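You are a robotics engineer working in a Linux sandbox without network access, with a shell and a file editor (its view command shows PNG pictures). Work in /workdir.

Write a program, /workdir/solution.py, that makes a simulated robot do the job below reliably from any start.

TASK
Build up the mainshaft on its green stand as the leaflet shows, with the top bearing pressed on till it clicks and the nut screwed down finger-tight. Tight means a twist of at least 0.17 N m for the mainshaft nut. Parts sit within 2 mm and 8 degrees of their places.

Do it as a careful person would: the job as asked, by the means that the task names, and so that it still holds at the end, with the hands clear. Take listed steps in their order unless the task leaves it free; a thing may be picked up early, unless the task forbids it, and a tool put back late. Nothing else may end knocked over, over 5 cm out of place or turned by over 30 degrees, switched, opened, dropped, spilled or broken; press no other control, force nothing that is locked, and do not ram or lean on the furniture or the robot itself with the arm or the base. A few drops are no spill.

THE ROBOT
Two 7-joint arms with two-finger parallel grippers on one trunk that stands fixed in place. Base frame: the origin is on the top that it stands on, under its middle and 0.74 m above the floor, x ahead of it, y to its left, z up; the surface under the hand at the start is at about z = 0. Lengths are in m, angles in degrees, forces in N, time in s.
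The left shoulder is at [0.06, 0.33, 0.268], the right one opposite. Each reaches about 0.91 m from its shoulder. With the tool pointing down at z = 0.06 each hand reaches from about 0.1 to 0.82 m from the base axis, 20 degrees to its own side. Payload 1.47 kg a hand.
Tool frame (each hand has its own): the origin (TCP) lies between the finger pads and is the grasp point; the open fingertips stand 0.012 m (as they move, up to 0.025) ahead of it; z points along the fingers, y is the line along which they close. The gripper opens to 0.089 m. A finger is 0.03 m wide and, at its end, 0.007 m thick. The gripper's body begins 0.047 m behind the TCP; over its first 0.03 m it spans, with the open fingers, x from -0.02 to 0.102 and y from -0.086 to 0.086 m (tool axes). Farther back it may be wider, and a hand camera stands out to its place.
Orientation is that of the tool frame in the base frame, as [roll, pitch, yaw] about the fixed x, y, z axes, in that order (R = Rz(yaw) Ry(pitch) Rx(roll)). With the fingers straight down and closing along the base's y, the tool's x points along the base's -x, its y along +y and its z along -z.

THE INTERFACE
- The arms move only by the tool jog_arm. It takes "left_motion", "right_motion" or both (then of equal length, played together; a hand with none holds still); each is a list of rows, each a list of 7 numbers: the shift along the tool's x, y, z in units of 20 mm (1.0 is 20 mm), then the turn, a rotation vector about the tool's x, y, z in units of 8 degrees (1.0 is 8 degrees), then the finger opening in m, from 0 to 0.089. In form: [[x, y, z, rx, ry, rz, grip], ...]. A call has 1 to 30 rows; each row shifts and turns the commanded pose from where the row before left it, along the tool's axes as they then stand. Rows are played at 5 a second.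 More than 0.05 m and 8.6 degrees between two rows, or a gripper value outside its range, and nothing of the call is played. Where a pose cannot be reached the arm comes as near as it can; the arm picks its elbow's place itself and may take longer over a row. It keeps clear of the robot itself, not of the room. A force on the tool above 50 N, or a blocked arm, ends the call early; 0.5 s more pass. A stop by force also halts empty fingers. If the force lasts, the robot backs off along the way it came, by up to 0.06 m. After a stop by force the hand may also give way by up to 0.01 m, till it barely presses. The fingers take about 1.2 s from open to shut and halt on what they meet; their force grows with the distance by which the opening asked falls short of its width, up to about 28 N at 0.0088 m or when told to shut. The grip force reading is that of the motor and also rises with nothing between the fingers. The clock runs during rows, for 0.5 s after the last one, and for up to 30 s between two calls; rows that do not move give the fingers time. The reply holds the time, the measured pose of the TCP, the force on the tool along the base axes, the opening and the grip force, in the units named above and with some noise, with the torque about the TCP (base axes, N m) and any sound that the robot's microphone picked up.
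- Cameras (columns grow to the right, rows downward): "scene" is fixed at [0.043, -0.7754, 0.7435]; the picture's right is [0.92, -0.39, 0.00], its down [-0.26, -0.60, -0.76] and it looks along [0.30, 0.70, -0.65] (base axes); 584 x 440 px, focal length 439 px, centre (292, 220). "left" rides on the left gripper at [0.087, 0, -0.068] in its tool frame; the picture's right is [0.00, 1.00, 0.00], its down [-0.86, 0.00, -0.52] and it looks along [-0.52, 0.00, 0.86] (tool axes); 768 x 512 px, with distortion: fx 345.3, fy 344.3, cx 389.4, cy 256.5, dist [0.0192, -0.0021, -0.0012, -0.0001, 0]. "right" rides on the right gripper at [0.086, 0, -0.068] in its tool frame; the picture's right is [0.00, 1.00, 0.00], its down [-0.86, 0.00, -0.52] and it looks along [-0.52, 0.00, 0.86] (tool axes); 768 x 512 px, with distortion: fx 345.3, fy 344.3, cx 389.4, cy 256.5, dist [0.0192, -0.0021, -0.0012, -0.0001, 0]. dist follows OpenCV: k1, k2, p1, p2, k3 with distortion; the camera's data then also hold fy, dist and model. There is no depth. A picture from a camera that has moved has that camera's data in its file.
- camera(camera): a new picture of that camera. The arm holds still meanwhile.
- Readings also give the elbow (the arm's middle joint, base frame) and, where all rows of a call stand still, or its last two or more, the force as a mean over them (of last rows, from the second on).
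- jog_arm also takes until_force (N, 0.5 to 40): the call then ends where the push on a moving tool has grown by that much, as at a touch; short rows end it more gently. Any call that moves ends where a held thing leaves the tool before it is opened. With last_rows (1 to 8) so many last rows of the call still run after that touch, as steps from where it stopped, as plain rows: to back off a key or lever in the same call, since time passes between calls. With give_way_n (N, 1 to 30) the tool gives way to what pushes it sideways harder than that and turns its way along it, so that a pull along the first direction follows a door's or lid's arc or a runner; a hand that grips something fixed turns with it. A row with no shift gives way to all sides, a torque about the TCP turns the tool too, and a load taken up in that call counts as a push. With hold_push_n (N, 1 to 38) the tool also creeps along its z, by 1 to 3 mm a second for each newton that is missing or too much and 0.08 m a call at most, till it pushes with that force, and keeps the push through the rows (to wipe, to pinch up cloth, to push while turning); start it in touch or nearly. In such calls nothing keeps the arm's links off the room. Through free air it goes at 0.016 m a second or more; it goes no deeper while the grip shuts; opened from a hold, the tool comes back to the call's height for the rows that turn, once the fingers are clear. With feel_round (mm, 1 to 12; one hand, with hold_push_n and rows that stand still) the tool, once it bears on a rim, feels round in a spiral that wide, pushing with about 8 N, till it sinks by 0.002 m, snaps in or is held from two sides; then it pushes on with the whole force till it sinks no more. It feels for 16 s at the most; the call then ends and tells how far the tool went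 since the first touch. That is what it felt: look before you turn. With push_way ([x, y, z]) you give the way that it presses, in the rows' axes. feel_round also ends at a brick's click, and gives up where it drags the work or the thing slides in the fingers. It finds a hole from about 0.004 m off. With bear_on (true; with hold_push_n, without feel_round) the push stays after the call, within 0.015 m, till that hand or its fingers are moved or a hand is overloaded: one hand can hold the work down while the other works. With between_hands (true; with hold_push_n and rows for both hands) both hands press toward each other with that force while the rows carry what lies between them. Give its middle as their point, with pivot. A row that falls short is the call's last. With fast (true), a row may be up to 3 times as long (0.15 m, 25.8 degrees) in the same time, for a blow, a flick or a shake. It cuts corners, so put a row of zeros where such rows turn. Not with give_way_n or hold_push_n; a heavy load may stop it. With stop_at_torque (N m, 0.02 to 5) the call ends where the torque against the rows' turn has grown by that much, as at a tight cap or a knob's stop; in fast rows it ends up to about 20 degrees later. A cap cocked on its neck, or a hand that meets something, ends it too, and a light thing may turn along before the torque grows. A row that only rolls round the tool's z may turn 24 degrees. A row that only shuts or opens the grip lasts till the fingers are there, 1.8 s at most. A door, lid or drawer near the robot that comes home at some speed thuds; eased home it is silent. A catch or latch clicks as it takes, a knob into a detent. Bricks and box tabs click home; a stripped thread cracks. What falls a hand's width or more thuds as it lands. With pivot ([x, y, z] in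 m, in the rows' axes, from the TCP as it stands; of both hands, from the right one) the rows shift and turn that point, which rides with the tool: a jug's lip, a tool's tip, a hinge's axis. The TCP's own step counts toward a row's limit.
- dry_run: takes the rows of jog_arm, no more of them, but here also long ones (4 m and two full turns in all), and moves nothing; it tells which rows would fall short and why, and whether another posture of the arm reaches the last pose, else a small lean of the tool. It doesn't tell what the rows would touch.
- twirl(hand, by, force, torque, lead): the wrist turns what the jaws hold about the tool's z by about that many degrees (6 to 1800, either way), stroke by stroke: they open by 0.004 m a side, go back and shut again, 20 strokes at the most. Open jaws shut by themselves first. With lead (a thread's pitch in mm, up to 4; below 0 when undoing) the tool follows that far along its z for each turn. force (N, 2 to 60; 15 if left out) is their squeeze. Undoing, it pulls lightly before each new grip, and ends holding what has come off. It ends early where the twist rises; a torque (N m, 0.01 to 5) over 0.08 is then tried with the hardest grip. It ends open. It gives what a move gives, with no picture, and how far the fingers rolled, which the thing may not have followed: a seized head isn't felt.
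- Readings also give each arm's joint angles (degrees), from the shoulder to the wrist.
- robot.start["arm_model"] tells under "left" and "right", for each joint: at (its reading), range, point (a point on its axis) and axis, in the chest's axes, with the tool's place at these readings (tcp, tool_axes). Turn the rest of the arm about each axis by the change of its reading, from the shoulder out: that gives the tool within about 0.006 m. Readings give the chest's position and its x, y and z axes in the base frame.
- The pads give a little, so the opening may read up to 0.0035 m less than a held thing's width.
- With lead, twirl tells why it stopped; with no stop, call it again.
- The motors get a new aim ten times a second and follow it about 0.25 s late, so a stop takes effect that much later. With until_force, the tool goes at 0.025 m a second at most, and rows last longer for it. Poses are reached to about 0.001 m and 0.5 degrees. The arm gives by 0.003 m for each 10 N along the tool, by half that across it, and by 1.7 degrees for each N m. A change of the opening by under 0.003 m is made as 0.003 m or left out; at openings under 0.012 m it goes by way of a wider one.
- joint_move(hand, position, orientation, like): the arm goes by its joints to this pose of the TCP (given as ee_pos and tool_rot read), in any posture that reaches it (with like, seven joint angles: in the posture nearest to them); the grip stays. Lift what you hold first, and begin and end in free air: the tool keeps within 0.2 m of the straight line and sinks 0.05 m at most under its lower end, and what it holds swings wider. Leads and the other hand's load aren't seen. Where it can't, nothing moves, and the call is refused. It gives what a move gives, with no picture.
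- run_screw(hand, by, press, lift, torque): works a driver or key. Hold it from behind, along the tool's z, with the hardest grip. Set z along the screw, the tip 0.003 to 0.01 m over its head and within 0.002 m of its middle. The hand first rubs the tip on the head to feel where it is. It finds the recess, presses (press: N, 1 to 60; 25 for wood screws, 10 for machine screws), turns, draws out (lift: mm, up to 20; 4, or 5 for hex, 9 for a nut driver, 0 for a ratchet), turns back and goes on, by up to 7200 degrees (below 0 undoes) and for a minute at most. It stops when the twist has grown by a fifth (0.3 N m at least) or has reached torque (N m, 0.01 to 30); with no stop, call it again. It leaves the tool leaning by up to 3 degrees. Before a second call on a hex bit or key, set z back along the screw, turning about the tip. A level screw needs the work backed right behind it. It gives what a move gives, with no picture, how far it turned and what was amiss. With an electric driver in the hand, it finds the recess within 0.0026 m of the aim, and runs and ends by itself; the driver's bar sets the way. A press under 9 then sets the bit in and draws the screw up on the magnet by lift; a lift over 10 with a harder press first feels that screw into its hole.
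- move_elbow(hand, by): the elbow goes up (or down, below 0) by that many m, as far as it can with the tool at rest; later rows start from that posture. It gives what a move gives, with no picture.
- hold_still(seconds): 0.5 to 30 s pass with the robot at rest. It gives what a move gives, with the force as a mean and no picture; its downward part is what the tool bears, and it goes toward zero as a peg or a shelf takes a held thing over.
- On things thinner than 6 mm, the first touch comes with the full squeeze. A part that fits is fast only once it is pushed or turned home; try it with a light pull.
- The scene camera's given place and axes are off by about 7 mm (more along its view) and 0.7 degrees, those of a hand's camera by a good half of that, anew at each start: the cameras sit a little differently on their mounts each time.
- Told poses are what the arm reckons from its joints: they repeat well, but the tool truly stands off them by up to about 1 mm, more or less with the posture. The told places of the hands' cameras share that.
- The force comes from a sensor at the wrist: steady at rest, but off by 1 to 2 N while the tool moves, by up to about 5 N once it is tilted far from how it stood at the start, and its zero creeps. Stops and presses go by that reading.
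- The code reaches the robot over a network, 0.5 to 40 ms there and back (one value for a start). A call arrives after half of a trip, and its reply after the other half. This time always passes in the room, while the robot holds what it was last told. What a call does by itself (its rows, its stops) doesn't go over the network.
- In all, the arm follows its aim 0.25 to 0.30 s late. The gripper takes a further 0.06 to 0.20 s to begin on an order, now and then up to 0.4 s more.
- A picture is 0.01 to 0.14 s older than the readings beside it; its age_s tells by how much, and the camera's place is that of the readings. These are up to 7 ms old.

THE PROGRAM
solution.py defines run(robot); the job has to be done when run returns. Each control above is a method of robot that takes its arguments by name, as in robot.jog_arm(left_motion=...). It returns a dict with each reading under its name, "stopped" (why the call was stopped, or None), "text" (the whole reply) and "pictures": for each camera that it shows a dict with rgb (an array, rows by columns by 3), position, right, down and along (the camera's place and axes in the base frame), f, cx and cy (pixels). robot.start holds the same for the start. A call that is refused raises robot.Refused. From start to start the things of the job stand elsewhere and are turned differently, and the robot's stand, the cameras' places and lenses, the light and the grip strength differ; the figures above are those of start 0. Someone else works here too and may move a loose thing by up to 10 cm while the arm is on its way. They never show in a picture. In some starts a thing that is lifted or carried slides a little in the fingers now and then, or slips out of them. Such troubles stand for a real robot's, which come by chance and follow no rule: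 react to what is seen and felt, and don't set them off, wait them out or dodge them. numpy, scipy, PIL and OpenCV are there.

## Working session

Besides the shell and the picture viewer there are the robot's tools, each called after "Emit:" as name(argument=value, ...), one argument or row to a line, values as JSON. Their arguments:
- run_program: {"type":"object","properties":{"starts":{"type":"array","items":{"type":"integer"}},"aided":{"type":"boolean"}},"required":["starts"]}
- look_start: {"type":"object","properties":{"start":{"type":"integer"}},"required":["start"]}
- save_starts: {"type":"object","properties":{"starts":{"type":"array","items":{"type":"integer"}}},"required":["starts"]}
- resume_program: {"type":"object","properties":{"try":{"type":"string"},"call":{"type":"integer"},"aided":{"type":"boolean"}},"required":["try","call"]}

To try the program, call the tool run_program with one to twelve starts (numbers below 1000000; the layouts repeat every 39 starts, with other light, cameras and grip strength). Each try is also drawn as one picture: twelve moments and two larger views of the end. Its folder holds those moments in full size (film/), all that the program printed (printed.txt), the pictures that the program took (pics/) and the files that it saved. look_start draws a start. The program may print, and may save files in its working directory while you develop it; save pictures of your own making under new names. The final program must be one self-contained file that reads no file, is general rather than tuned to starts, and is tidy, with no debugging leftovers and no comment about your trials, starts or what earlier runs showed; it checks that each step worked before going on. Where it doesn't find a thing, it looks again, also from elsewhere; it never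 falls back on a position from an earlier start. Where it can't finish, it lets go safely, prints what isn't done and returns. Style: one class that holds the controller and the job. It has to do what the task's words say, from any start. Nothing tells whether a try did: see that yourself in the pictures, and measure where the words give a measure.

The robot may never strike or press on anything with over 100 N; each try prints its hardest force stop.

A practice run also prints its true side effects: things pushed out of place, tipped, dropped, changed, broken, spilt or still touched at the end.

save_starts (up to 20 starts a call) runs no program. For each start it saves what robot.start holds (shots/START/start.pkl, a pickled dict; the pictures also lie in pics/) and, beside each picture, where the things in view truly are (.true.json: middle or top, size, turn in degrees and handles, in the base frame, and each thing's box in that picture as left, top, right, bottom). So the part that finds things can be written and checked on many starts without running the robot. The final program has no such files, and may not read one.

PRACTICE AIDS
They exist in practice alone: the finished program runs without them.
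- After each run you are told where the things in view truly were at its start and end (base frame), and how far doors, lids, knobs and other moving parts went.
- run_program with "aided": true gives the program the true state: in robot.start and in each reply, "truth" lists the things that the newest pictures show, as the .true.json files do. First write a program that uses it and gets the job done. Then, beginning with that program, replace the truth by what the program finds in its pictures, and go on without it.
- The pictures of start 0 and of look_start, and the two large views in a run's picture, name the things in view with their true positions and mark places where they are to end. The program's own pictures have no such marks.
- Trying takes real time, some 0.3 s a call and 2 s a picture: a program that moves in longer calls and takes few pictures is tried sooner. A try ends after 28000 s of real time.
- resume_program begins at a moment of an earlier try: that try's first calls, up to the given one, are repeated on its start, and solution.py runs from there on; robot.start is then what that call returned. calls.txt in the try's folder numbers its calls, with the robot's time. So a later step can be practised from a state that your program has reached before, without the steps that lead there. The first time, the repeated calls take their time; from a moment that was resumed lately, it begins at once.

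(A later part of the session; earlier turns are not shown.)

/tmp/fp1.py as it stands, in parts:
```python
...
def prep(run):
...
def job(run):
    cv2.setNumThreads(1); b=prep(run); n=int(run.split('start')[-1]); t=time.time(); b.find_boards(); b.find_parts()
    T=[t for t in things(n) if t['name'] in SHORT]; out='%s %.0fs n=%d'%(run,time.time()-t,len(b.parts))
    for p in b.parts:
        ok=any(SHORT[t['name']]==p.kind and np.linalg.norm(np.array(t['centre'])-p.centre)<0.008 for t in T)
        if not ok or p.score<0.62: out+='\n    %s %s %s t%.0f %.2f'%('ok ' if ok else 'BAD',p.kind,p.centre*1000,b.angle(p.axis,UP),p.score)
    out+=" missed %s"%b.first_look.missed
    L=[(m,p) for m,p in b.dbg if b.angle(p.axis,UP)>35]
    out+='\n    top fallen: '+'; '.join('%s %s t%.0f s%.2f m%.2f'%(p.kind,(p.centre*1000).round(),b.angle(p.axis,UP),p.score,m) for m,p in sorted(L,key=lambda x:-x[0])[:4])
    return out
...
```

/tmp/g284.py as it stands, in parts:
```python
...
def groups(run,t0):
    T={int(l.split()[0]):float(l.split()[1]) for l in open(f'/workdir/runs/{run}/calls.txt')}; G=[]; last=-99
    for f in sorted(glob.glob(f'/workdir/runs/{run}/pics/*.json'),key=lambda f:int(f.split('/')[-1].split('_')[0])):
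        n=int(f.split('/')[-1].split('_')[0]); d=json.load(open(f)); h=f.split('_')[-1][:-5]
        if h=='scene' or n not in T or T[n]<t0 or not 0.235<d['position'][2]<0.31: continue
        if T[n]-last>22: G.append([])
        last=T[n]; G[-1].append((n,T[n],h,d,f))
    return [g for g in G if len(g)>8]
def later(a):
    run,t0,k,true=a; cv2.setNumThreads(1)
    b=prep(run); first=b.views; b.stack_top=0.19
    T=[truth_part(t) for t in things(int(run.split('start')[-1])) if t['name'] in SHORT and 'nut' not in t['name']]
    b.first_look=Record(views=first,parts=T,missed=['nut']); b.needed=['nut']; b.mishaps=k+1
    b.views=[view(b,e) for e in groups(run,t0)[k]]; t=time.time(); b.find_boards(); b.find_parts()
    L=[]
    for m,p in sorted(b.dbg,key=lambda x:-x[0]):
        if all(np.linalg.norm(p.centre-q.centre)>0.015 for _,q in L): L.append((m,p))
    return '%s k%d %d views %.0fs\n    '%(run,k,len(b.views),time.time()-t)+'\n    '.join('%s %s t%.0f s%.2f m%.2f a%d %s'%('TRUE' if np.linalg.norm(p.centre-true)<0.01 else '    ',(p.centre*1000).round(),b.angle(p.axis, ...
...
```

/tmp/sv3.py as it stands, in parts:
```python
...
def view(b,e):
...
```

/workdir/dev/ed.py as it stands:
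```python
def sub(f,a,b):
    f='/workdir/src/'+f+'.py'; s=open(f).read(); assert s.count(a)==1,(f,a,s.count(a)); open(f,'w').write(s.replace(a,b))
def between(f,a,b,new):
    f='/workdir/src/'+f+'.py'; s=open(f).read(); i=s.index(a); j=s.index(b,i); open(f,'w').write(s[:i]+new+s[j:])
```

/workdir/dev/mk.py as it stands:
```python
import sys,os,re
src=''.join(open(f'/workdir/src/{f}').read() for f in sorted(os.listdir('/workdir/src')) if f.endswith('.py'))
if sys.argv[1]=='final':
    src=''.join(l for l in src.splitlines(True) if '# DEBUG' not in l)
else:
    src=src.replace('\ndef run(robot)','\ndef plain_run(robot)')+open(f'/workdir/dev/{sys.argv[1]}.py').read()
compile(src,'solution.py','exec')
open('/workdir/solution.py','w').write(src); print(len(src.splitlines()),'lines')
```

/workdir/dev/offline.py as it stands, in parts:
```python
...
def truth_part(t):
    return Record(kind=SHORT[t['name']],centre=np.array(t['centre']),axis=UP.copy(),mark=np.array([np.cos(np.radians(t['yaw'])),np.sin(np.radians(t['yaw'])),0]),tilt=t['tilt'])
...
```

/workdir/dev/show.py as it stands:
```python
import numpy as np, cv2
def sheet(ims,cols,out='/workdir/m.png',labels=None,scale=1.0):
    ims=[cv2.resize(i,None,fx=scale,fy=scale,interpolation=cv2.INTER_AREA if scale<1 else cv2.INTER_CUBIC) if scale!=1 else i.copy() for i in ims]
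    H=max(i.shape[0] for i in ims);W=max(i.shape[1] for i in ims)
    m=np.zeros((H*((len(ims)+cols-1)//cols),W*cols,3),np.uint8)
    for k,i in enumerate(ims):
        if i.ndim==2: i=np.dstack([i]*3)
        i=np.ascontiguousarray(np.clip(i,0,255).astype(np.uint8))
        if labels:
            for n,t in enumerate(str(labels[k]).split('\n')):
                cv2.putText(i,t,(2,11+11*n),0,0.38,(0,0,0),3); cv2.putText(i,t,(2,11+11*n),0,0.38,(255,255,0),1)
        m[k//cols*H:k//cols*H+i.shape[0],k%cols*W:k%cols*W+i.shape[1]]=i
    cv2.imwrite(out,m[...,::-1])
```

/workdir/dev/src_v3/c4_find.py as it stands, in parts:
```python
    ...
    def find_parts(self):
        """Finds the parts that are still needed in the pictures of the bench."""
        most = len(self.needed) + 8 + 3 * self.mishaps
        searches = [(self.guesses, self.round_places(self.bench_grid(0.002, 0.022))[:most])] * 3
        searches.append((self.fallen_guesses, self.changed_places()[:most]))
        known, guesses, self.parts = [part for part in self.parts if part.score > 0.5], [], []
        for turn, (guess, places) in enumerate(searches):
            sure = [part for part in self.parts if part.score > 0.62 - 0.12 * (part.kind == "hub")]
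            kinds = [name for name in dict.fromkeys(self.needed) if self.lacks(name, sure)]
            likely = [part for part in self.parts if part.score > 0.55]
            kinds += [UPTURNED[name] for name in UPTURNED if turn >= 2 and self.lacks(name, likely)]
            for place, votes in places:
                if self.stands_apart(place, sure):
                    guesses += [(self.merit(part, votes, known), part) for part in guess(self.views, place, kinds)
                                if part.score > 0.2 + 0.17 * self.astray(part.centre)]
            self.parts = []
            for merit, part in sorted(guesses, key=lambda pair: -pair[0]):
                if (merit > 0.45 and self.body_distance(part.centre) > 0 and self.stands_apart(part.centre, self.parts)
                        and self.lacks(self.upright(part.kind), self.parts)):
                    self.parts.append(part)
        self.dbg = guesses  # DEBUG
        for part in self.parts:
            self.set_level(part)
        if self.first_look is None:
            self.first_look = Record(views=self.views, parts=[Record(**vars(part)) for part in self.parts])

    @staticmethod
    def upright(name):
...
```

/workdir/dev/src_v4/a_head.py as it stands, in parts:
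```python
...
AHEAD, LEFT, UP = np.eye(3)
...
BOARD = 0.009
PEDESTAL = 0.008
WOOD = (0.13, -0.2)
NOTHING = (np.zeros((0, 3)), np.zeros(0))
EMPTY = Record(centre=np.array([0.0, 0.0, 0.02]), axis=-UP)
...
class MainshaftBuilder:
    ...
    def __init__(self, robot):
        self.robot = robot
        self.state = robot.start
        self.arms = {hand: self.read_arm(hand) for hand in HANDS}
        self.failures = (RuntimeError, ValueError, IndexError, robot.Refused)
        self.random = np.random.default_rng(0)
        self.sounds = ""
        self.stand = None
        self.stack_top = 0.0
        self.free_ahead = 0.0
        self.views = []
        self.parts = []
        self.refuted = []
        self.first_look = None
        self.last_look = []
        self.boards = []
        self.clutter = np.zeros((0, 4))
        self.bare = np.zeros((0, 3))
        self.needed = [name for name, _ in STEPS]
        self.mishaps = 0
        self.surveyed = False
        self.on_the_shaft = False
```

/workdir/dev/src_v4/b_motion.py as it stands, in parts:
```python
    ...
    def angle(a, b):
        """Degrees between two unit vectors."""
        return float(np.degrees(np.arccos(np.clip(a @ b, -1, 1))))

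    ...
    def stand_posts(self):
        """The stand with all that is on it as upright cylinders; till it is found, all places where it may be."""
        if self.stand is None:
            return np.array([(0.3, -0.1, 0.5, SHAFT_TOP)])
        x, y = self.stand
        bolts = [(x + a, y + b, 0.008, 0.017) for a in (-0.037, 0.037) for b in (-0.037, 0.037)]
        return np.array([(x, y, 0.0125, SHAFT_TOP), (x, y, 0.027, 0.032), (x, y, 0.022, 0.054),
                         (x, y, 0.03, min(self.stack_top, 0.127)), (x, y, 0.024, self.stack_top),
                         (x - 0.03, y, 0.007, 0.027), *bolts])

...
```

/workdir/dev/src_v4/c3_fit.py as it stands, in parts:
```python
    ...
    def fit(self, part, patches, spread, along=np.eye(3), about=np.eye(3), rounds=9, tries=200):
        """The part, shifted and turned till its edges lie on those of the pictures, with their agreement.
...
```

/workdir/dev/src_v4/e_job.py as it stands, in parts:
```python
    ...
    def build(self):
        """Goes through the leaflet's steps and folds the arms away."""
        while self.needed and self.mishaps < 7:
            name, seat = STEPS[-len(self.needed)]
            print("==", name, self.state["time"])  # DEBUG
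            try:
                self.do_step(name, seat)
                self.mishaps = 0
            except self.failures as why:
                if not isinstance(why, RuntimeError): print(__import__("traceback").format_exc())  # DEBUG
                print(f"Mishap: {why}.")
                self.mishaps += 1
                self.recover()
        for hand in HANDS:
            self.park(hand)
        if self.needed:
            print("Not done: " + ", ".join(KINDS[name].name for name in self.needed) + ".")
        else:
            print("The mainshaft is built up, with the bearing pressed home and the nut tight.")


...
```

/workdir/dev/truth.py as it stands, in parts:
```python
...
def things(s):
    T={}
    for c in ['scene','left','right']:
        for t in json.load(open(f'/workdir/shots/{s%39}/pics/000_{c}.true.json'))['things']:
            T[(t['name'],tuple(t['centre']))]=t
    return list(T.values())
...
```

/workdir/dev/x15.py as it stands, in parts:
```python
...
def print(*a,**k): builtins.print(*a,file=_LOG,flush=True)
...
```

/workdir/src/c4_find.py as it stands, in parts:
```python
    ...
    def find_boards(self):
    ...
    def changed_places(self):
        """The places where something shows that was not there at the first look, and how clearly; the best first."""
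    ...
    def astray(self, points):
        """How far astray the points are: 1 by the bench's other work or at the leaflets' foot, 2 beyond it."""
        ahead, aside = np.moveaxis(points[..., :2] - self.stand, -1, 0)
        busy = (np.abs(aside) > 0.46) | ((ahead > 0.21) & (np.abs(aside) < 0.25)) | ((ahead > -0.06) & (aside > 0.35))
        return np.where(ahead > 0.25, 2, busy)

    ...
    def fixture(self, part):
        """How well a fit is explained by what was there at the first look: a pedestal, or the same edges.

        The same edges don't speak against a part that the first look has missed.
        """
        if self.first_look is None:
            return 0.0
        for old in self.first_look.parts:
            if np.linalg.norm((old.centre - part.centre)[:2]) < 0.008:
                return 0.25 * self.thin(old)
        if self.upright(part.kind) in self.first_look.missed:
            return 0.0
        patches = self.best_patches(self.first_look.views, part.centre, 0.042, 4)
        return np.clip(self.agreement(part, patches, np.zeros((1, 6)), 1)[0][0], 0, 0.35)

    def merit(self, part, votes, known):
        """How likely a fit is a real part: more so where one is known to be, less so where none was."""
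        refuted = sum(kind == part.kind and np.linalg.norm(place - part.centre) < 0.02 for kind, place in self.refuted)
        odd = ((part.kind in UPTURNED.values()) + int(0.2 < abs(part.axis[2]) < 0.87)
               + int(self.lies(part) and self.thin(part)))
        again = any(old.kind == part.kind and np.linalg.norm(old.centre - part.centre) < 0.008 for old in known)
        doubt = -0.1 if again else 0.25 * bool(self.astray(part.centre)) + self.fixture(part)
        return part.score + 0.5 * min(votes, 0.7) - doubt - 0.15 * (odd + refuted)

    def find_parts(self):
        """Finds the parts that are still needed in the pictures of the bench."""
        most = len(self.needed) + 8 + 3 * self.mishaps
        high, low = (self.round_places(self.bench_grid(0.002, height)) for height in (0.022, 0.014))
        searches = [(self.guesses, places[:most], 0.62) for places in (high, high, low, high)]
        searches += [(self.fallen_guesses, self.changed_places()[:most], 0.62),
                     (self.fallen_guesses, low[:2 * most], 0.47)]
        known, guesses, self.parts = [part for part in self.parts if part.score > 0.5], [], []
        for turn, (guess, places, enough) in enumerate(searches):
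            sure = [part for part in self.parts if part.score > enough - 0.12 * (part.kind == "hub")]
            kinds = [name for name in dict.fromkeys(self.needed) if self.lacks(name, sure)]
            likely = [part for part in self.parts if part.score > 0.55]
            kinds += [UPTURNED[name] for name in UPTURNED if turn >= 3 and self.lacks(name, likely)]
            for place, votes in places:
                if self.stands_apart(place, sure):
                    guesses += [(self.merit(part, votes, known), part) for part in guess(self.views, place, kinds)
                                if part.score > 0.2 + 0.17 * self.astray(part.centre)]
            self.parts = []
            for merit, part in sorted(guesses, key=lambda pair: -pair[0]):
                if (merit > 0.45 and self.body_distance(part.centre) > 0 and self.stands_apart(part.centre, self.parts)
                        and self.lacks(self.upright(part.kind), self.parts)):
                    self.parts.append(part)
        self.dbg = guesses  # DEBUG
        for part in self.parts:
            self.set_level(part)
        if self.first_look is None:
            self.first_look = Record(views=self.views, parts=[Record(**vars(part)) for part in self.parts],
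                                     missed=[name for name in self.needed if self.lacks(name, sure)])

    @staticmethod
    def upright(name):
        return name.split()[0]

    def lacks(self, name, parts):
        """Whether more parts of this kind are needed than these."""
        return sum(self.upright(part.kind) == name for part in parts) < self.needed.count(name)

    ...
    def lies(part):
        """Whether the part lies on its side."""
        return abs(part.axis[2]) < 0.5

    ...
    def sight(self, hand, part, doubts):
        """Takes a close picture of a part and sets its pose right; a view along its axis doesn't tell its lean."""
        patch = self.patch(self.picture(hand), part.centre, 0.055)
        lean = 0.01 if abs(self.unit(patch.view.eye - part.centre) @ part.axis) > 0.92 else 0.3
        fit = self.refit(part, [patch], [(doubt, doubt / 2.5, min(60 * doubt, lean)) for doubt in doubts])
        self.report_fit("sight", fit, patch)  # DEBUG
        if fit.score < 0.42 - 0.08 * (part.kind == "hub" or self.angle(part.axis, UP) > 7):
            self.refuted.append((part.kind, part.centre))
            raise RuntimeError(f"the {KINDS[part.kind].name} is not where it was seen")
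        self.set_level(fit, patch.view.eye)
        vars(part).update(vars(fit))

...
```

```bash
cd /workdir; python - <<'E'
import sys; sys.path.insert(0,'dev')
from ed import *
sub('c4_find','''            sure = [part for part in self.parts if part.score > enough - 0.12 * (part.kind == "hub")]
''','''            sure = [part for part in self.parts
                    if part.score > enough - 0.12 * (part.kind == "hub") + 0.17 * self.astray(part.centre)]
''')
sub('c4_find','''        if self.upright(part.kind) in self.first_look.missed:
''','''        if self.upright(part.kind) in self.unseen:
''')
sub('c4_find','''            self.first_look = Record(views=self.views, parts=[Record(**vars(part)) for part in self.parts],
                                     missed=[name for name in self.needed if self.lacks(name, sure)])
''','''            self.first_look = Record(views=self.views, parts=[Record(**vars(part)) for part in self.parts])
            self.unseen = {name for name in self.needed if self.lacks(name, sure)}
''')
sub('c4_find','''        doubt = -0.1 if again else 0.25 * bool(self.astray(part.centre)) + self.fixture(part)
        return part.score + 0.5 * min(votes, 0.7) - doubt - 0.15 * (odd + refuted)
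''','''        unseen = self.upright(part.kind) in self.unseen
        doubt = -0.1 if again else 0.25 * min(self.astray(part.centre), 1 + unseen) + self.fixture(part)
        return part.score + 0.5 * min(votes, 0.4 if unseen and self.lies(part) else 0.7) - doubt - 0.15 * (odd + refuted)

    def is_bolt(self, part):
        """Whether a fit is that of a nut to one of the bolt heads of the stand's plate."""
        return part.kind == "nut" and np.linalg.norm(np.abs(part.centre[:2] - self.stand) - BOLTS) < 0.012
''')
sub('c4_find','''                                if part.score > 0.2 + 0.17 * self.astray(part.centre)]
''','''                                if part.score > 0.2 + 0.17 * self.astray(part.centre) and not self.is_bolt(part)]
''')
sub('c4_find','''        if fit.score < 0.42 - 0.08 * (part.kind == "hub" or self.angle(part.axis, UP) > 7):
''','''        faint = part.kind == "hub" or self.angle(part.axis, UP) > 7
        if fit.score < 0.42 - 0.08 * faint + 0.08 * bool(self.astray(fit.centre)) or self.is_bolt(fit):
''')
sub('b_motion','''for a in (-0.037, 0.037) for b in (-0.037, 0.037)]''','''for a in (-BOLTS, BOLTS) for b in (-BOLTS, BOLTS)]''')
sub('a_head','''PEDESTAL = 0.008
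''','''PEDESTAL = 0.008
BOLTS = 0.037
''')
sub('a_head','''        self.mishaps = 0
''','''        self.unseen = set(self.needed)
        self.mishaps = 0
''')
sub('e_job','self.mishaps < 7','self.mishaps < 9')
sub('c4_find','''        return part.score + 0.5 * min(votes, 0.4 if unseen and self.lies(part) else 0.7) - doubt - 0.15 * (odd + refuted)
''','''        votes = min(votes, 0.4 if unseen and self.lies(part) else 0.7)
        return part.score + 0.5 * votes - doubt - 0.15 * (odd + refuted)
''')
E
sed -i 's/b.first_look.missed/b.unseen/' /tmp/fp1.py; sed -i "s/,missed=\['nut'\])/); b.unseen={'nut'}/" /tmp/g284.py
time python /tmp/fp1.py 067_start284 067_start251
```

```text
067_start284 89s n=15
    ok  shift [136.3 -61.8  12. ] t0 0.61
    ok  spacer [218.6 331.   12.6] t25 0.59
    ok  hub [152.5  73.5   9. ] t0 0.51
    ok  nut [478.6 292.6  12.2] t88 0.49 missed {'nut'}
    top fallen: nut [479. 293.  12.] t88 s0.49 m0.68; nut [478. 293.  12.] t92 s0.49 m0.68; nut [478. 293.  12.] t88 s0.49 m0.68; nut [487. 300.   9.] t49 s0.27 m0.32
067_start251 86s n=15
    ok  nut [461.6 -44.1   6.5] t0 0.61
    ok  hub [ 89.2 -65.1   9. ] t0 0.46
    ok  needle [ 356.4 -364.    15.6] t89 0.58 missed {'needle'}
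    top fallen: needle [ 356. -364.   16.] t89 s0.58 m0.78; needle [ 356. -364.   14.] t91 s0.58 m0.78; needle [ 357. -364.   14.] t91 s0.57 m0.77; needle [ 357. -362.   14.] t79 s0.48 m0.68
real	1m36.265s
user	3m7.035s
sys	0m2.438s
```

```bash
cd /workdir; python - <<'E'
import sys; sys.path.insert(0,'dev')
from ed import *
between('c4_find','''        searches = [(self.guesses, places[:most], 0.62)''','''        for turn, (guess, places, enough)''','''        known = [part for part in self.parts if part.score > 0.5 - 0.12 * self.lies(part)]
        lying = [(part.centre, 0.4) for part in known if self.lies(part)]
        searches = [(self.guesses, places[:most], 0.62) for places in (high, high, low, high)]
        searches += [(self.fallen_guesses, lying + self.changed_places()[:most], 0.62),
                     (self.fallen_guesses, low[:2 * most], 0.47)]
        guesses, self.parts = [], []
''')
E
cat > /tmp/h284.py <<'E'
import sys,json; sys.path.insert(0,'/tmp')
from g284 import *
def later(a):
    run,G,needed=a; cv2.setNumThreads(1); true=np.array([.479,.292,.012])
    b=prep(run); first=b.views; b.stack_top=0.145
    T=[truth_part(t) for t in things(int(run.split('start')[-1])) if t['name'] in SHORT and 'nut' not in t['name']]
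    nut=Record(kind='nut',centre=true,axis=AHEAD,mark=LEFT,score=0.49)
    b.first_look=Record(views=first,parts=T+[nut]); b.unseen={'nut'}; b.needed=needed; b.mishaps=1; b.parts=[nut]
    b.views=[view(b,e) for e in G]; t=time.time(); b.find_boards(); b.find_parts()
    L=[]
    for m,p in sorted(b.dbg,key=lambda x:-x[0]):
        if p.kind=='nut' and all(np.linalg.norm(p.centre-q.centre)>0.015 for _,q in L): L.append((m,p))
    return '%s %d views %.0fs %s\n    '%(run,len(b.views),time.time()-t,[(p.kind,(p.centre*1000).round().tolist(),round(p.score,2)) for p in b.parts])+'\n    '.join('%s %s t%.0f s%.2f m%.2f a%d'%('TRUE' if np.linalg.norm(p.centre-true)<0.01 else '    ',(p.centre*1000).round(),b.angle(p.axis,UP),p.score,m,b.astray(p.centre)) for i,(m,p) in enumerate(L) if i<4 or np.linalg.norm(p.centre-true)<0.01)
if __name__=='__main__':
    G=groups('067_start284',300); print([(g[0][0],g[-1][0],round(g[0][1]),len(g)) for g in G])
    A=[g for g in G if g[0][1]<1290]
    for o in Pool(2).imap(later,[('067_start284',A[0],['spacer','green','bearing','washer','nut']),('067_start284',groups('067_start284',1290)[0],['nut'])]): print(o,flush=True)
E
time python /tmp/h284.py
```

```text
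[(699, 748, 964, 20), (1031, 1055, 1439, 12), (1057, 1098, 1514, 15), (1101, 1155, 1610, 24), (1157, 1216, 1728, 21), (1251, 1286, 1879, 16)]
067_start284 20 views 41s [('green', [354.0, 29.0, 8.0], np.float64(0.89)), ('bearing', [62.0, -244.0, 7.0], np.float64(0.88)), ('spacer', [218.0, 331.0, 13.0], np.float64(0.73)), ('washer', [339.0, 294.0, 19.0], np.float64(0.88)), ('nut', [480.0, 292.0, 13.0], np.float64(0.5))]
    TRUE [480. 292.  13.] t84 s0.50 m0.80 a0
         [  62. -246.    7.] t4 s0.38 m0.73 a0
         [218. 330.  17.] t9 s0.32 m0.62 a0
         [ 457. -156.   17.] t98 s0.40 m0.60 a0
067_start284 12 views 42s [('nut', [481.0, 299.0, 12.0], np.float64(0.3))]
    TRUE [481. 299.  12.] t91 s0.30 m0.60 a0
         [502. 275.  14.] t101 s0.35 m0.55 a0
         [14. 95.  7.] t0 s0.30 m0.52 a0
         [470. 281.  14.] t93 s0.29 m0.49 a0
real	0m43.002s
user	1m23.937s
sys	0m0.971s
```

```bash
cd /workdir; cat > /tmp/last.py <<'E'
import sys,glob,cv2,numpy as np; sys.path.insert(0,'/workdir/dev')
from show import sheet
import json
ims=[];labs=[]
for d in sorted(glob.glob(f'/workdir/runs/{sys.argv[1]}_start*')):
    fs=sorted(glob.glob(d+'/pics/*t.png'),key=lambda f:int(f.split('/')[-1].split('_')[0]))
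    ims.append(cv2.resize(cv2.imread(fs[-1])[110:490,200:580,::-1],(260,260),interpolation=cv2.INTER_AREA)); labs.append(d[-3:])
sheet(ims,4,labels=labs)
E
python /tmp/last.py 067
```

```text
(no output)
```

View /workdir/m.png

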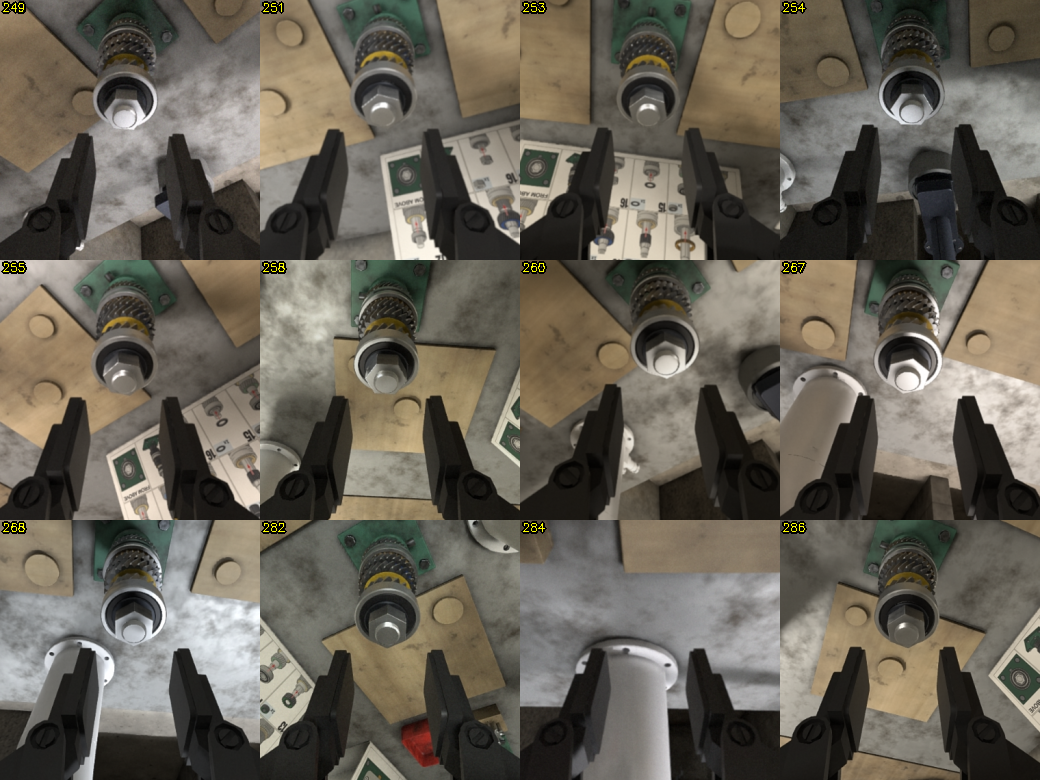

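```bash
cd /workdir; python dev/mk.py final; cp solution.py dev/final_v5.py; rm -rf dev/src_v5; cp -r src dev/src_v5; awk 'length>120' solution.py; grep -n -i "debug\|self.dbg\|report\|peek\|open(\|truth\|first_look.missed" solution.py; diff dev/final_v4.py solution.py; for n in 261 262 264 265 269 270 271 273 290 323; do ls -d runs/*_start$n 2>/dev/null; done
```

```text
1902 lines
89a90
> BOLTS = 0.037
141a143
>         self.unseen = set(self.needed)
283c285
<         bolts = [(x + a, y + b, 0.008, 0.017) for a in (-0.037, 0.037) for b in (-0.037, 0.037)]
---
>         bolts = [(x + a, y + b, 0.008, 0.017) for a in (-BOLTS, BOLTS) for b in (-BOLTS, BOLTS)]
1021c1023
<         if self.upright(part.kind) in self.first_look.missed:
---
>         if self.upright(part.kind) in self.unseen:
1032,1033c1034,1041
<         doubt = -0.1 if again else 0.25 * bool(self.astray(part.centre)) + self.fixture(part)
<         return part.score + 0.5 * min(votes, 0.7) - doubt - 0.15 * (odd + refuted)
---
>         unseen = self.upright(part.kind) in self.unseen
>         doubt = -0.1 if again else 0.25 * min(self.astray(part.centre), 1 + unseen) + self.fixture(part)
>         votes = min(votes, 0.4 if unseen and self.lies(part) else 0.7)
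>         return part.score + 0.5 * votes - doubt - 0.15 * (odd + refuted)
> 
>     def is_bolt(self, part):
>         """Whether a fit is that of a nut to one of the bolt heads of the stand's plate."""
>         return part.kind == "nut" and np.linalg.norm(np.abs(part.centre[:2] - self.stand) - BOLTS) < 0.012
1038a1047,1048
>         known = [part for part in self.parts if part.score > 0.5 - 0.12 * self.lies(part)]
>         lying = [(part.centre, 0.4) for part in known if self.lies(part)]
1040c1050
<         searches += [(self.fallen_guesses, self.changed_places()[:most], 0.62),
---
>         searches += [(self.fallen_guesses, lying + self.changed_places()[:most], 0.62),
1042c1052
<         known, guesses, self.parts = [part for part in self.parts if part.score > 0.5], [], []
---
>         guesses, self.parts = [], []
1044c1054,1055
<             sure = [part for part in self.parts if part.score > enough - 0.12 * (part.kind == "hub")]
---
>             sure = [part for part in self.parts
>                     if part.score > enough - 0.12 * (part.kind == "hub") + 0.17 * self.astray(part.centre)]
1051c1062
<                                 if part.score > 0.2 + 0.17 * self.astray(part.centre)]
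---
>                                 if part.score > 0.2 + 0.17 * self.astray(part.centre) and not self.is_bolt(part)]
1060,1061c1071,1072
<             self.first_look = Record(views=self.views, parts=[Record(**vars(part)) for part in self.parts],
<                                      missed=[name for name in self.needed if self.lacks(name, sure)])
---
>             self.first_look = Record(views=self.views, parts=[Record(**vars(part)) for part in self.parts])
>             self.unseen = {name for name in self.needed if self.lacks(name, sure)}
1165c1176,1177
<         if fit.score < 0.42 - 0.08 * (part.kind == "hub" or self.angle(part.axis, UP) > 7):
---
>         faint = part.kind == "hub" or self.angle(part.axis, UP) > 7
>         if fit.score < 0.42 - 0.08 * faint + 0.08 * bool(self.astray(fit.centre)) or self.is_bolt(fit):
1872c1884
<         while self.needed and self.mishaps < 7:
---
>         while self.needed and self.mishaps < 9:
```

Emit:
run_program(
  starts=[323,290,261,262,264,265,269,270,271,273],
)

```text
start 323: the program ran to its end; ended at 1340 s after 895 calls; force stops 0; side effects: none; picture: runs/068_start323/film.png
truly, at the start (base frame, m): copper thrust ring middle [0.24, -0.12, 0.019], turned -90.0 degrees; needle bearing middle [0.113, 0.207, 0.013], turned 123.0 degrees; red-ringed gear middle [0.36, 0.208, 0.022], turned -120.0 degrees; brass synchro ring middle [0.261, 0.12, 0.02], turned -55.0 degrees; synchro hub middle [0.153, 0.073, 0.009], turned 47.0 degrees; grooved shift sleeve middle [0.136, -0.061, 0.012], turned 33.0 degrees; brass synchro ring middle [0.325, -0.205, 0.02], turned -24.0 degrees; needle bearing middle [0.417, -0.146, 0.022], turned 111.0 degrees; blue-ringed gear middle [0.434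, -0.214, 0.022], turned 67.0 degrees; yellow-ringed gear middle [0.438, -0.002, 0.009], turned -35.0 degrees; distance sleeve middle [0.219, 0.33, 0.012], turned 151.0 degrees; green-ringed gear middle [0.356, 0.028, 0.008], turned -61.0 degrees; black lock washer middle [0.339, 0.293, 0.019], turned 55.0 degrees; mainshaft nut middle [0.479, 0.292, 0.012], turned -78.0 degrees; left gear board middle [0.342, 0.209, 0.009], turned -88.0 degrees
truly, at the end (base frame, m): red-ringed gear middle [0.28, 0.001, 0.071], turned -152.0 degrees; brass synchro ring middle [0.28, 0.0, 0.105], turned -68.0 degrees; grooved shift sleeve middle [0.281, 0.0, 0.093], turned -15.0 degrees; blue-ringed gear middle [0.28, 0.0, 0.115], turned 97.0 degrees; yellow-ringed gear middle [0.28, 0.0, 0.137], turned -32.0 degrees; distance sleeve middle [0.28, 0.0, 0.151], turned 25.0 degrees; green-ringed gear middle [0.28, 0.0, 0.165], turned -150.0 degrees; black lock washer middle [0.28, -0.001, 0.189], turned -36.0 degrees; mainshaft bearing middle [0.28, 0.0, 0.18], turned 170.0 degrees; mainshaft nut middle [0.28, 0.0, 0.197], turned -27.0 degrees; flange nut middle [0.29, 0.636, 0.082], turned -90.0 degrees; pump cover middle [0.29, 0.58, 0.069], turned -90.0 degrees; brass wear plate middle [0.29, 0.58, 0.055], turned -90.0 degrees; flange nut middle [0.29, 0.524, 0.082], turned -90.0 degrees; pump gear middle [0.26, 0.41, 0.036], turned -90.0 degrees; wooden gear block middle [0.26, 0.41, 0.013], turned -90.0 degrees
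The shift sleeve does not sit right and is taken off again.
The brass synchro ring does not sit right and is taken off again.
The mainshaft is built up, with the bearing pressed home and the nut tight.

start 290: the program ran to its end; ended at 1291 s after 845 calls; force stops 0; side effects: none; picture: runs/068_start290/film.png
truly, at the start (base frame, m): copper thrust ring middle [0.24, -0.12, 0.019], turned -90.0 degrees; needle bearing middle [0.437, 0.199, 0.022], turned 70.0 degrees; red-ringed gear middle [0.386, 0.019, 0.013], turned -18.0 degrees; brass synchro ring middle [0.247, 0.113, 0.02], turned -57.0 degrees; grooved shift sleeve middle [0.155, 0.064, 0.012], turned -76.0 degrees; brass synchro ring middle [0.325, -0.205, 0.02], turned -24.0 degrees; needle bearing middle [0.357, -0.363, 0.015], turned 177.0 degrees; blue-ringed gear middle [0.441, -0.211, 0.022], turned 26.0 degrees; yellow-ringed gear middle [0.212, 0.216, 0.018], turned 80.0 degrees; distance sleeve middle [0.42, 0.289, 0.015], turned -98.0 degrees; green-ringed gear middle [0.417, -0.329, 0.017], turned 160.0 degrees; black lock washer middle [0.333, 0.283, 0.019], turned 53.0 degrees; mainshaft bearing middle [0.193, -0.218, 0.014], turned 175.0 degrees; mainshaft nut middle [0.46, -0.044, 0.007], turned -154.0 degrees; right gear board middle [0.325, -0.205, 0.009], turned -90.0 degrees; mainshaft leaflet middle [0.59, 0.123, 0.133], turned -90.0 degrees
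truly, at the end (base frame, m): red-ringed gear middle [0.279, 0.001, 0.071], turned -11.0 degrees; grooved shift sleeve middle [0.279, 0.0, 0.093], turned -56.0 degrees; brass synchro ring middle [0.281, 0.001, 0.105], turned 7.0 degrees; blue-ringed gear middle [0.281, 0.001, 0.115], turned 55.0 degrees; yellow-ringed gear middle [0.28, 0.0, 0.137], turned 29.0 degrees; distance sleeve middle [0.28, 0.0, 0.151], turned -113.0 degrees; green-ringed gear middle [0.28, 0.0, 0.165], turned -150.0 degrees; black lock washer middle [0.28, 0.0, 0.189], turned -21.0 degrees; mainshaft bearing middle [0.28, 0.0, 0.18], turned -95.0 degrees; mainshaft nut middle [0.28, 0.0, 0.197], turned 179.0 degrees
The shift sleeve does not sit right and is taken off again.
The mainshaft is built up, with the bearing pressed home and the nut tight.

start 261: the program ran to its end; ended at 1282 s after 815 calls; force stops 0; side effects: none; picture: runs/068_start261/film.png
truly, at the start (base frame, m): copper thrust ring middle [0.24, -0.12, 0.019], turned -90.0 degrees; needle bearing middle [0.059, 0.188, 0.013], turned 108.0 degrees; red-ringed gear middle [0.404, 0.251, 0.022], turned 33.0 degrees; brass synchro ring middle [0.221, 0.119, 0.02], turned -57.0 degrees; synchro hub middle [0.403, -0.203, 0.018], turned 178.0 degrees; grooved shift sleeve middle [0.348, 0.009, 0.018], turned -139.0 degrees; brass synchro ring middle [0.325, -0.205, 0.02], turned -24.0 degrees; needle bearing middle [0.454, 0.007, 0.013], turned 27.0 degrees; blue-ringed gear middle [0.223, -0.421, 0.013], turned -66.0 degrees; yellow-ringed gear middle [0.398, 0.157, 0.018], turned -82.0 degrees; distance sleeve middle [0.216, 0.02, 0.011], turned -135.0 degrees; green-ringed gear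 middle [0.198, -0.052, 0.008], turned -7.0 degrees; black lock washer middle [0.306, 0.289, 0.019], turned 53.0 degrees; mainshaft bearing middle [0.21, -0.258, 0.016], turned -164.0 degrees; mainshaft nut middle [0.458, 0.074, 0.007], turned 64.0 degrees
truly, at the end (base frame, m): red-ringed gear middle [0.28, 0.0, 0.071], turned -50.0 degrees; grooved shift sleeve middle [0.28, 0.0, 0.093], turned 165.0 degrees; brass synchro ring middle [0.28, 0.0, 0.105], turned 8.0 degrees; blue-ringed gear middle [0.28, 0.0, 0.115], turned -46.0 degrees; yellow-ringed gear middle [0.28, 0.0, 0.137], turned -91.0 degrees; distance sleeve middle [0.28, 0.0, 0.151], turned -146.0 degrees; green-ringed gear middle [0.28, 0.0, 0.165], turned 27.0 degrees; black lock washer middle [0.28, -0.001, 0.189], turned -14.0 degrees; mainshaft bearing middle [0.28, 0.0, 0.18], turned -135.0 degrees; mainshaft nut middle [0.28, 0.0, 0.197], turned 62.0 degrees
Mishap: the red-ringed gear slipped out of the fingers.
The grip on the mainshaft nut did not hold.
The mainshaft is built up, with the bearing pressed home and the nut tight.

start 262: the program ran to its end; ended at 1273 s after 833 calls; force stops 0; side effects: none; picture: runs/068_start262/film.png
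truly, at the start (base frame, m): copper thrust ring middle [0.196, -0.36, 0.019], turned -88.0 degrees; needle bearing middle [0.08, 0.108, 0.013], turned -134.0 degrees; red-ringed gear middle [0.367, 0.033, 0.022], turned -122.0 degrees; brass synchro ring middle [0.187, -0.138, 0.02], turned -57.0 degrees; synchro hub middle [0.202, -0.64, 0.009], turned 13.0 degrees; grooved shift sleeve middle [0.35, -0.155, 0.021], turned -152.0 degrees; brass synchro ring middle [0.284, -0.442, 0.02], turned -22.0 degrees; needle bearing middle [0.055, -0.413, 0.013], turned 33.0 degrees; blue-ringed gear middle [0.325, -0.297, 0.017], turned 63.0 degrees; yellow-ringed gear middle [0.054, -0.11, 0.009], turned -171.0 degrees; distance sleeve middle [0.319, -0.063, 0.015], turned 55.0 degrees; green-ringed gear middle [0.389, -0.417, 0.017], turned -78.0 degrees; black lock washer middle [0.272, 0.032, 0.019], turned 53.0 degrees; mainshaft bearing middle [0.319, -0.644, 0.007], turned -92.0 degrees; mainshaft nut middle [0.144, -0.222, 0.007], turned -65.0 degrees
truly, at the end (base frame, m): red-ringed gear middle [0.23, -0.25, 0.071], turned -80.0 degrees; brass synchro ring middle [0.231, -0.25, 0.105], turned -97.0 degrees; grooved shift sleeve middle [0.23, -0.25, 0.093], turned -162.0 degrees; brass synchro ring middle [0.23, -0.25, 0.081], turned 32.0 degrees; blue-ringed gear middle [0.231, -0.25, 0.115], turned 53.0 degrees; yellow-ringed gear middle [0.23, -0.25, 0.137], turned -150.0 degrees; distance sleeve middle [0.23, -0.25, 0.151], turned 30.0 degrees; green-ringed gear middle [0.23, -0.25, 0.165], turned -30.0 degrees; black lock washer middle [0.231, -0.25, 0.189], turned 42.0 degrees; mainshaft bearing middle [0.23, -0.25, 0.18], turned -26.0 degrees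; mainshaft nut middle [0.23, -0.25, 0.197], turned -80.0 degrees; pump cover middle [0.24, 0.33, 0.069], turned -90.0 degrees; right gear board middle [0.284, -0.442, 0.009], turned -88.0 degrees
Mishap: the needle bearing is not where it was seen.
Mishap: the needle bearing slipped out of the fingers.
The mainshaft is built up, with the bearing pressed home and the nut tight.

start 264: the program ran to its end; ended at 1232 s after 821 calls; force stops 0; side effects: none; picture: runs/068_start264/film.png
truly, at the start (base frame, m): copper thrust ring middle [0.229, -0.113, 0.019], turned -86.0 degrees; needle bearing middle [0.267, 0.347, 0.017], turned -165.0 degrees; red-ringed gear middle [0.259, 0.247, 0.022], turned -39.0 degrees; brass synchro ring middle [0.251, 0.121, 0.02], turned -56.0 degrees; synchro hub middle [0.263, -0.426, 0.009], turned -49.0 degrees; grooved shift sleeve middle [0.155, 0.013, 0.012], turned 7.0 degrees; brass synchro ring middle [0.319, -0.192, 0.02], turned -20.0 degrees; needle bearing middle [0.407, -0.269, 0.022], turned 164.0 degrees; blue-ringed gear middle [0.207, -0.326, 0.018], turned 126.0 degrees; yellow-ringed gear middle [0.1, 0.158, 0.009], turned 180.0 degrees; distance sleeve middle [0.395, 0.037, 0.006], turned -88.0 degrees; green-ringed gear middle [0.371, -0.079, 0.017], turned -47.0 degrees; black lock washer middle [0.332, 0.293, 0.019], turned 54.0 degrees; mainshaft bearing middle [0.139, -0.23, 0.007], turned 162.0 degrees; mainshaft nut middle [0.471, 0.01, 0.007], turned 79.0 degrees; mainshaft leaflet middle [0.616, -0.018, 0.133], turned -91.0 degrees
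truly, at the end (base frame, m): red-ringed gear middle [0.281, -0.001, 0.071], turned -67.0 degrees; brass synchro ring middle [0.28, 0.001, 0.105], turned -84.0 degrees; grooved shift sleeve middle [0.281, 0.0, 0.093], turned 20.0 degrees; blue-ringed gear middle [0.28, 0.0, 0.115], turned -53.0 degrees; yellow-ringed gear middle [0.28, 0.0, 0.137], turned -148.0 degrees; distance sleeve middle [0.28, 0.0, 0.151], turned -104.0 degrees; green-ringed gear middle [0.28, 0.0, 0.165], turned -31.0 degrees; black lock washer middle [0.281, 0.0, 0.189], turned -37.0 degrees; mainshaft bearing middle [0.28, 0.0, 0.18], turned 87.0 degrees; mainshaft nut middle [0.28, 0.0, 0.197], turned 55.0 degrees; flange nut middle [0.29, 0.636, 0.082], turned -90.0 degrees; pump cover middle [0.29, 0.58, 0.069], turned -90.0 degrees; brass wear plate middle [0.29, 0.58, 0.055], turned -90.0 degrees; flange nut middle [0.29, 0.524, 0.082], turned -90.0 degrees; pump gear middle [0.26, 0.41, 0.036], turned -90.0 degrees; wooden gear block middle [0.26, 0.41, 0.013], turned -90.0 degrees
Mishap: the shift sleeve is not where it was seen.
The mainshaft is built up, with the bearing pressed home and the nut tight.

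start 265: the program ran to its end; ended at 1200 s after 795 calls; force stops 0; side effects: none; picture: runs/068_start265/film.png
truly, at the start (base frame, m): copper thrust ring middle [0.24, -0.22, 0.019], turned -90.0 degrees; needle bearing middle [0.088, -0.009, 0.013], turned -72.0 degrees; red-ringed gear middle [0.337, 0.095, 0.022], turned -29.0 degrees; brass synchro ring middle [0.24, 0.02, 0.02], turned -57.0 degrees; synchro hub middle [0.363, -0.47, 0.009], turned 147.0 degrees; grooved shift sleeve middle [0.414, -0.014, 0.021], turned 68.0 degrees; brass synchro ring middle [0.325, -0.305, 0.02], turned -24.0 degrees; blue-ringed gear middle [0.421, -0.353, 0.022], turned 102.0 degrees; yellow-ringed gear middle [0.425, 0.1, 0.018], turned -13.0 degrees; distance sleeve middle [0.222, -0.123, 0.013], turned -36.0 degrees; green-ringed gear middle [0.397, -0.174, 0.015], turned -158.0 degrees; black lock washer middle [0.325, 0.19, 0.019], turned 53.0 degrees; mainshaft bearing middle [0.408, -0.093, 0.007], turned -88.0 degrees; left gear board middle [0.325, 0.105, 0.009], turned -90.0 degrees; mainshaft leaflet middle [0.596, -0.16, 0.133], turned -85.0 degrees; right gear board middle [0.325, -0.305, 0.009], turned -90.0 degrees
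truly, at the end (base frame, m): red-ringed gear middle [0.28, -0.1, 0.071], turned -91.0 degrees; brass synchro ring middle [0.281, -0.1, 0.105], turned -86.0 degrees; grooved shift sleeve middle [0.28, -0.1, 0.093], turned 52.0 degrees; blue-ringed gear middle [0.28, -0.1, 0.115], turned 155.0 degrees; yellow-ringed gear middle [0.28, -0.1, 0.137], turned -32.0 degrees; distance sleeve middle [0.28, -0.1, 0.151], turned -117.0 degrees; green-ringed gear middle [0.28, -0.1, 0.165], turned 150.0 degrees; black lock washer middle [0.28, -0.1, 0.189], turned 51.0 degrees; mainshaft bearing middle [0.28, -0.1, 0.18], turned -78.0 degrees; mainshaft nut middle [0.28, -0.1, 0.197], turned -64.0 degrees
The grip on the shift sleeve did not hold.
The mainshaft is built up, with the bearing pressed home and the nut tight.

start 269: the program ran to its end; ended at 1169 s after 783 calls; force stops 0; side effects: none; picture: runs/068_start269/film.png
truly, at the start (base frame, m): copper thrust ring middle [0.24, -0.12, 0.019], turned -90.0 degrees; needle bearing middle [0.125, 0.16, 0.013], turned -48.0 degrees; red-ringed gear middle [0.432, 0.291, 0.022], turned 96.0 degrees; brass synchro ring middle [0.24, 0.12, 0.02], turned -57.0 degrees; synchro hub middle [0.418, -0.119, 0.018], turned 1.0 degrees; grooved shift sleeve middle [0.166, -0.014, 0.012], turned 75.0 degrees; brass synchro ring middle [0.325, -0.205, 0.02], turned -24.0 degrees; needle bearing middle [0.292, -0.064, 0.017], turned -167.0 degrees; blue-ringed gear middle [0.131, -0.116, 0.013], turned 142.0 degrees; yellow-ringed gear middle [0.37, 0.027, 0.009], turned 132.0 degrees; distance sleeve middle [0.152, 0.278, 0.006], turned 116.0 degrees; green-ringed gear middle [0.446, -0.193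, 0.017], turned 172.0 degrees; black lock washer middle [0.325, 0.29, 0.019], turned 53.0 degrees; mainshaft bearing middle [0.406, -0.376, 0.007], turned -177.0 degrees; mainshaft nut middle [0.38, -0.048, 0.007], turned 8.0 degrees; left gear board middle [0.325, 0.205, 0.009], turned -90.0 degrees
truly, at the end (base frame, m): red-ringed gear middle [0.281, 0.001, 0.071], turned 77.0 degrees; brass synchro ring middle [0.28, 0.0, 0.105], turned -86.0 degrees; grooved shift sleeve middle [0.28, 0.0, 0.093], turned 83.0 degrees; blue-ringed gear middle [0.28, 0.0, 0.115], turned 160.0 degrees; yellow-ringed gear middle [0.28, 0.0, 0.137], turned 91.0 degrees; distance sleeve middle [0.28, 0.0, 0.151], turned 146.0 degrees; green-ringed gear middle [0.28, 0.0, 0.165], turned -151.0 degrees; black lock washer middle [0.28, -0.001, 0.189], turned -21.0 degrees; mainshaft bearing middle [0.28, 0.0, 0.18], turned -103.0 degrees; mainshaft nut middle [0.28, 0.0, 0.197], turned 37.0 degrees; pump cover middle [0.29, 0.58, 0.069], turned -90.0 degrees; brass wear plate middle [0.29, 0.58, 0.055], turned -90.0 degrees
The shift sleeve does not sit right and is taken off again.
The mainshaft is built up, with the bearing pressed home and the nut tight.

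start 270: the program ran to its end; ended at 2046 s after 1220 calls; force stops 0; side effects: none; picture: runs/068_start270/film.png
truly, at the start (base frame, m): copper thrust ring middle [0.24, -0.17, 0.019], turned -90.0 degrees; needle bearing middle [0.381, -0.02, 0.013], turned 5.0 degrees; red-ringed gear middle [0.431, 0.195, 0.022], turned -152.0 degrees; brass synchro ring middle [0.256, 0.07, 0.02], turned -56.0 degrees; synchro hub middle [0.393, -0.138, 0.018], turned -40.0 degrees; grooved shift sleeve middle [0.125, -0.086, 0.012], turned -120.0 degrees; brass synchro ring middle [0.325, -0.255, 0.02], turned -24.0 degrees; needle bearing middle [0.443, -0.008, 0.013], turned 156.0 degrees; blue-ringed gear middle [0.128, -0.24, 0.013], turned -33.0 degrees; yellow-ringed gear middle [0.085, 0.154, 0.009], turned 8.0 degrees; distance sleeve middle [0.157, 0.089, 0.006], turned -112.0 degrees; green-ringed gear middle [0.329, -0.433, 0.008], turned -128.0 degrees; black lock washer middle [0.338, 0.242, 0.019], turned 54.0 degrees; mainshaft bearing middle [0.433, -0.207, 0.016], turned 88.0 degrees; mainshaft nut middle [0.218, 0.163, 0.016], turned -27.0 degrees; right gear board middle [0.325, -0.255, 0.009], turned -90.0 degrees
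truly, at the end (base frame, m): red-ringed gear middle [0.28, -0.049, 0.071], turned 160.0 degrees; grooved shift sleeve middle [0.281, -0.05, 0.093], turned -66.0 degrees; brass synchro ring middle [0.28, -0.049, 0.105], turned -3.0 degrees; blue-ringed gear middle [0.279, -0.049, 0.115], turned 33.0 degrees; yellow-ringed gear middle [0.28, -0.049, 0.137], turned 29.0 degrees; distance sleeve middle [0.28, -0.05, 0.151], turned -97.0 degrees; green-ringed gear middle [0.28, -0.05, 0.165], turned -90.0 degrees; black lock washer middle [0.28, -0.05, 0.189], turned 39.0 degrees; mainshaft bearing middle [0.28, -0.05, 0.18], turned 96.0 degrees; mainshaft nut middle [0.28, -0.05, 0.197], turned -36.0 degrees
Mishap: the copper thrust ring slipped out of the fingers.
The shift sleeve does not sit right and is taken off again.
Mishap: the shift sleeve does not sit well in the fingers.
The grip on the shift sleeve did not hold.
The shift sleeve does not sit right and is taken off again.
Mishap: the shift sleeve does not sit well in the fingers.
Mishap: the shift sleeve is not where it was seen.
Mishap: the blue-ringed gear slipped out of the fingers.
Mishap: the blue-ringed gear slipped out of the fingers.
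The mainshaft is built up, with the bearing pressed home and the nut tight.

start 271: the program ran to its end; ended at 1215 s after 791 calls; force stops 0; side effects: none; picture: runs/068_start271/film.png
truly, at the start (base frame, m): copper thrust ring middle [0.24, -0.22, 0.019], turned -90.0 degrees; needle bearing middle [0.383, -0.129, 0.013], turned 148.0 degrees; red-ringed gear middle [0.241, 0.119, 0.022], turned -110.0 degrees; brass synchro ring middle [0.24, 0.02, 0.02], turned -57.0 degrees; synchro hub middle [0.112, -0.079, 0.009], turned -176.0 degrees; grooved shift sleeve middle [0.359, 0.053, 0.021], turned 29.0 degrees; brass synchro ring middle [0.325, -0.305, 0.02], turned -24.0 degrees; needle bearing middle [0.18, -0.124, 0.013], turned -38.0 degrees; yellow-ringed gear middle [0.08, 0.069, 0.009], turned 108.0 degrees; distance sleeve middle [0.41, 0.214, 0.015], turned -81.0 degrees; green-ringed gear middle [0.372, -0.465, 0.008], turned 159.0 degrees; black lock washer middle [0.325, 0.19, 0.019], turned 53.0 degrees; mainshaft bearing middle [0.388, -0.379, 0.016], turned -96.0 degrees; mainshaft nut middle [0.382, -0.052, 0.007], turned -161.0 degrees; left gear board middle [0.325, 0.105, 0.009], turned -90.0 degrees; mainshaft leaflet middle [0.612, -0.044, 0.133], turned -94.0 degrees
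truly, at the end (base frame, m): red-ringed gear middle [0.28, -0.1, 0.071], turned -116.0 degrees; brass synchro ring middle [0.28, -0.101, 0.105], turned -88.0 degrees; grooved shift sleeve middle [0.281, -0.1, 0.093], turned 15.0 degrees; blue-ringed gear middle [0.28, -0.101, 0.115], turned -59.0 degrees; yellow-ringed gear middle [0.28, -0.1, 0.137], turned 89.0 degrees; distance sleeve middle [0.28, -0.1, 0.151], turned -87.0 degrees; green-ringed gear middle [0.281, -0.1, 0.165], turned -89.0 degrees; black lock washer middle [0.28, -0.1, 0.189], turned 50.0 degrees; mainshaft bearing middle [0.28, -0.1, 0.18], turned 4.0 degrees; mainshaft nut middle [0.28, -0.1, 0.197], turned -162.0 degrees; pump cover middle [0.29, 0.48, 0.069], turned -90.0 degrees
Mishap: the mainshaft bearing slipped out of the fingers.
The mainshaft is built up, with the bearing pressed home and the nut tight.

start 273: the program ran to its end; ended at 1196 s after 748 calls; force stops 0; side effects: none; picture: runs/068_start273/film.png
truly, at the start (base frame, m): copper thrust ring middle [0.252, -0.112, 0.019], turned -89.0 degrees; needle bearing middle [0.191, 0.269, 0.017], turned 4.0 degrees; red-ringed gear middle [0.428, 0.178, 0.022], turned -147.0 degrees; brass synchro ring middle [0.243, 0.124, 0.02], turned -58.0 degrees; synchro hub middle [0.078, -0.134, 0.009], turned -127.0 degrees; grooved shift sleeve middle [0.328, 0.122, 0.021], turned -36.0 degrees; brass synchro ring middle [0.339, -0.195, 0.02], turned -23.0 degrees; needle bearing middle [0.422, -0.198, 0.022], turned 7.0 degrees; blue-ringed gear middle [0.423, -0.311, 0.022], turned -160.0 degrees; yellow-ringed gear middle [0.386, 0.015, 0.009], turned 166.0 degrees; distance sleeve middle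 [0.221, 0.32, 0.015], turned 159.0 degrees; green-ringed gear middle [0.122, -0.041, 0.008], turned -112.0 degrees; black lock washer middle [0.332, 0.292, 0.019], turned 52.0 degrees; mainshaft bearing middle [0.182, -0.405, 0.007], turned -74.0 degrees; mainshaft nut middle [0.083, 0.23, 0.007], turned 60.0 degrees; mainshaft leaflet middle [0.619, -0.069, 0.133], turned -92.0 degrees
truly, at the end (base frame, m): red-ringed gear middle [0.28, 0.0, 0.071], turned -157.0 degrees; brass synchro ring middle [0.279, -0.001, 0.105], turned -85.0 degrees; grooved shift sleeve middle [0.28, 0.0, 0.093], turned -52.0 degrees; blue-ringed gear middle [0.28, -0.001, 0.115], turned -110.0 degrees; yellow-ringed gear middle [0.28, 0.0, 0.137], turned 151.0 degrees; distance sleeve middle [0.28, 0.0, 0.151], turned 143.0 degrees; green-ringed gear middle [0.28, 0.0, 0.165], turned -92.0 degrees; black lock washer middle [0.28, 0.0, 0.189], turned -40.0 degrees; mainshaft bearing middle [0.28, 0.0, 0.18], turned -74.0 degrees; mainshaft nut middle [0.28, 0.0, 0.197], turned -163.0 degrees; pump cover middle [0.29, 0.58, 0.069], turned -90.0 degrees; flange nut middle [0.29, 0.524, 0.082], turned -90.0 degrees; pump gear middle [0.26, 0.41, 0.036], turned -90.0 degrees; wooden gear block middle [0.26, 0.41, 0.013], turned -90.0 degrees
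Mishap: the needle bearing is not where it was seen.
The mainshaft is built up, with the bearing pressed home and the nut tight.
```

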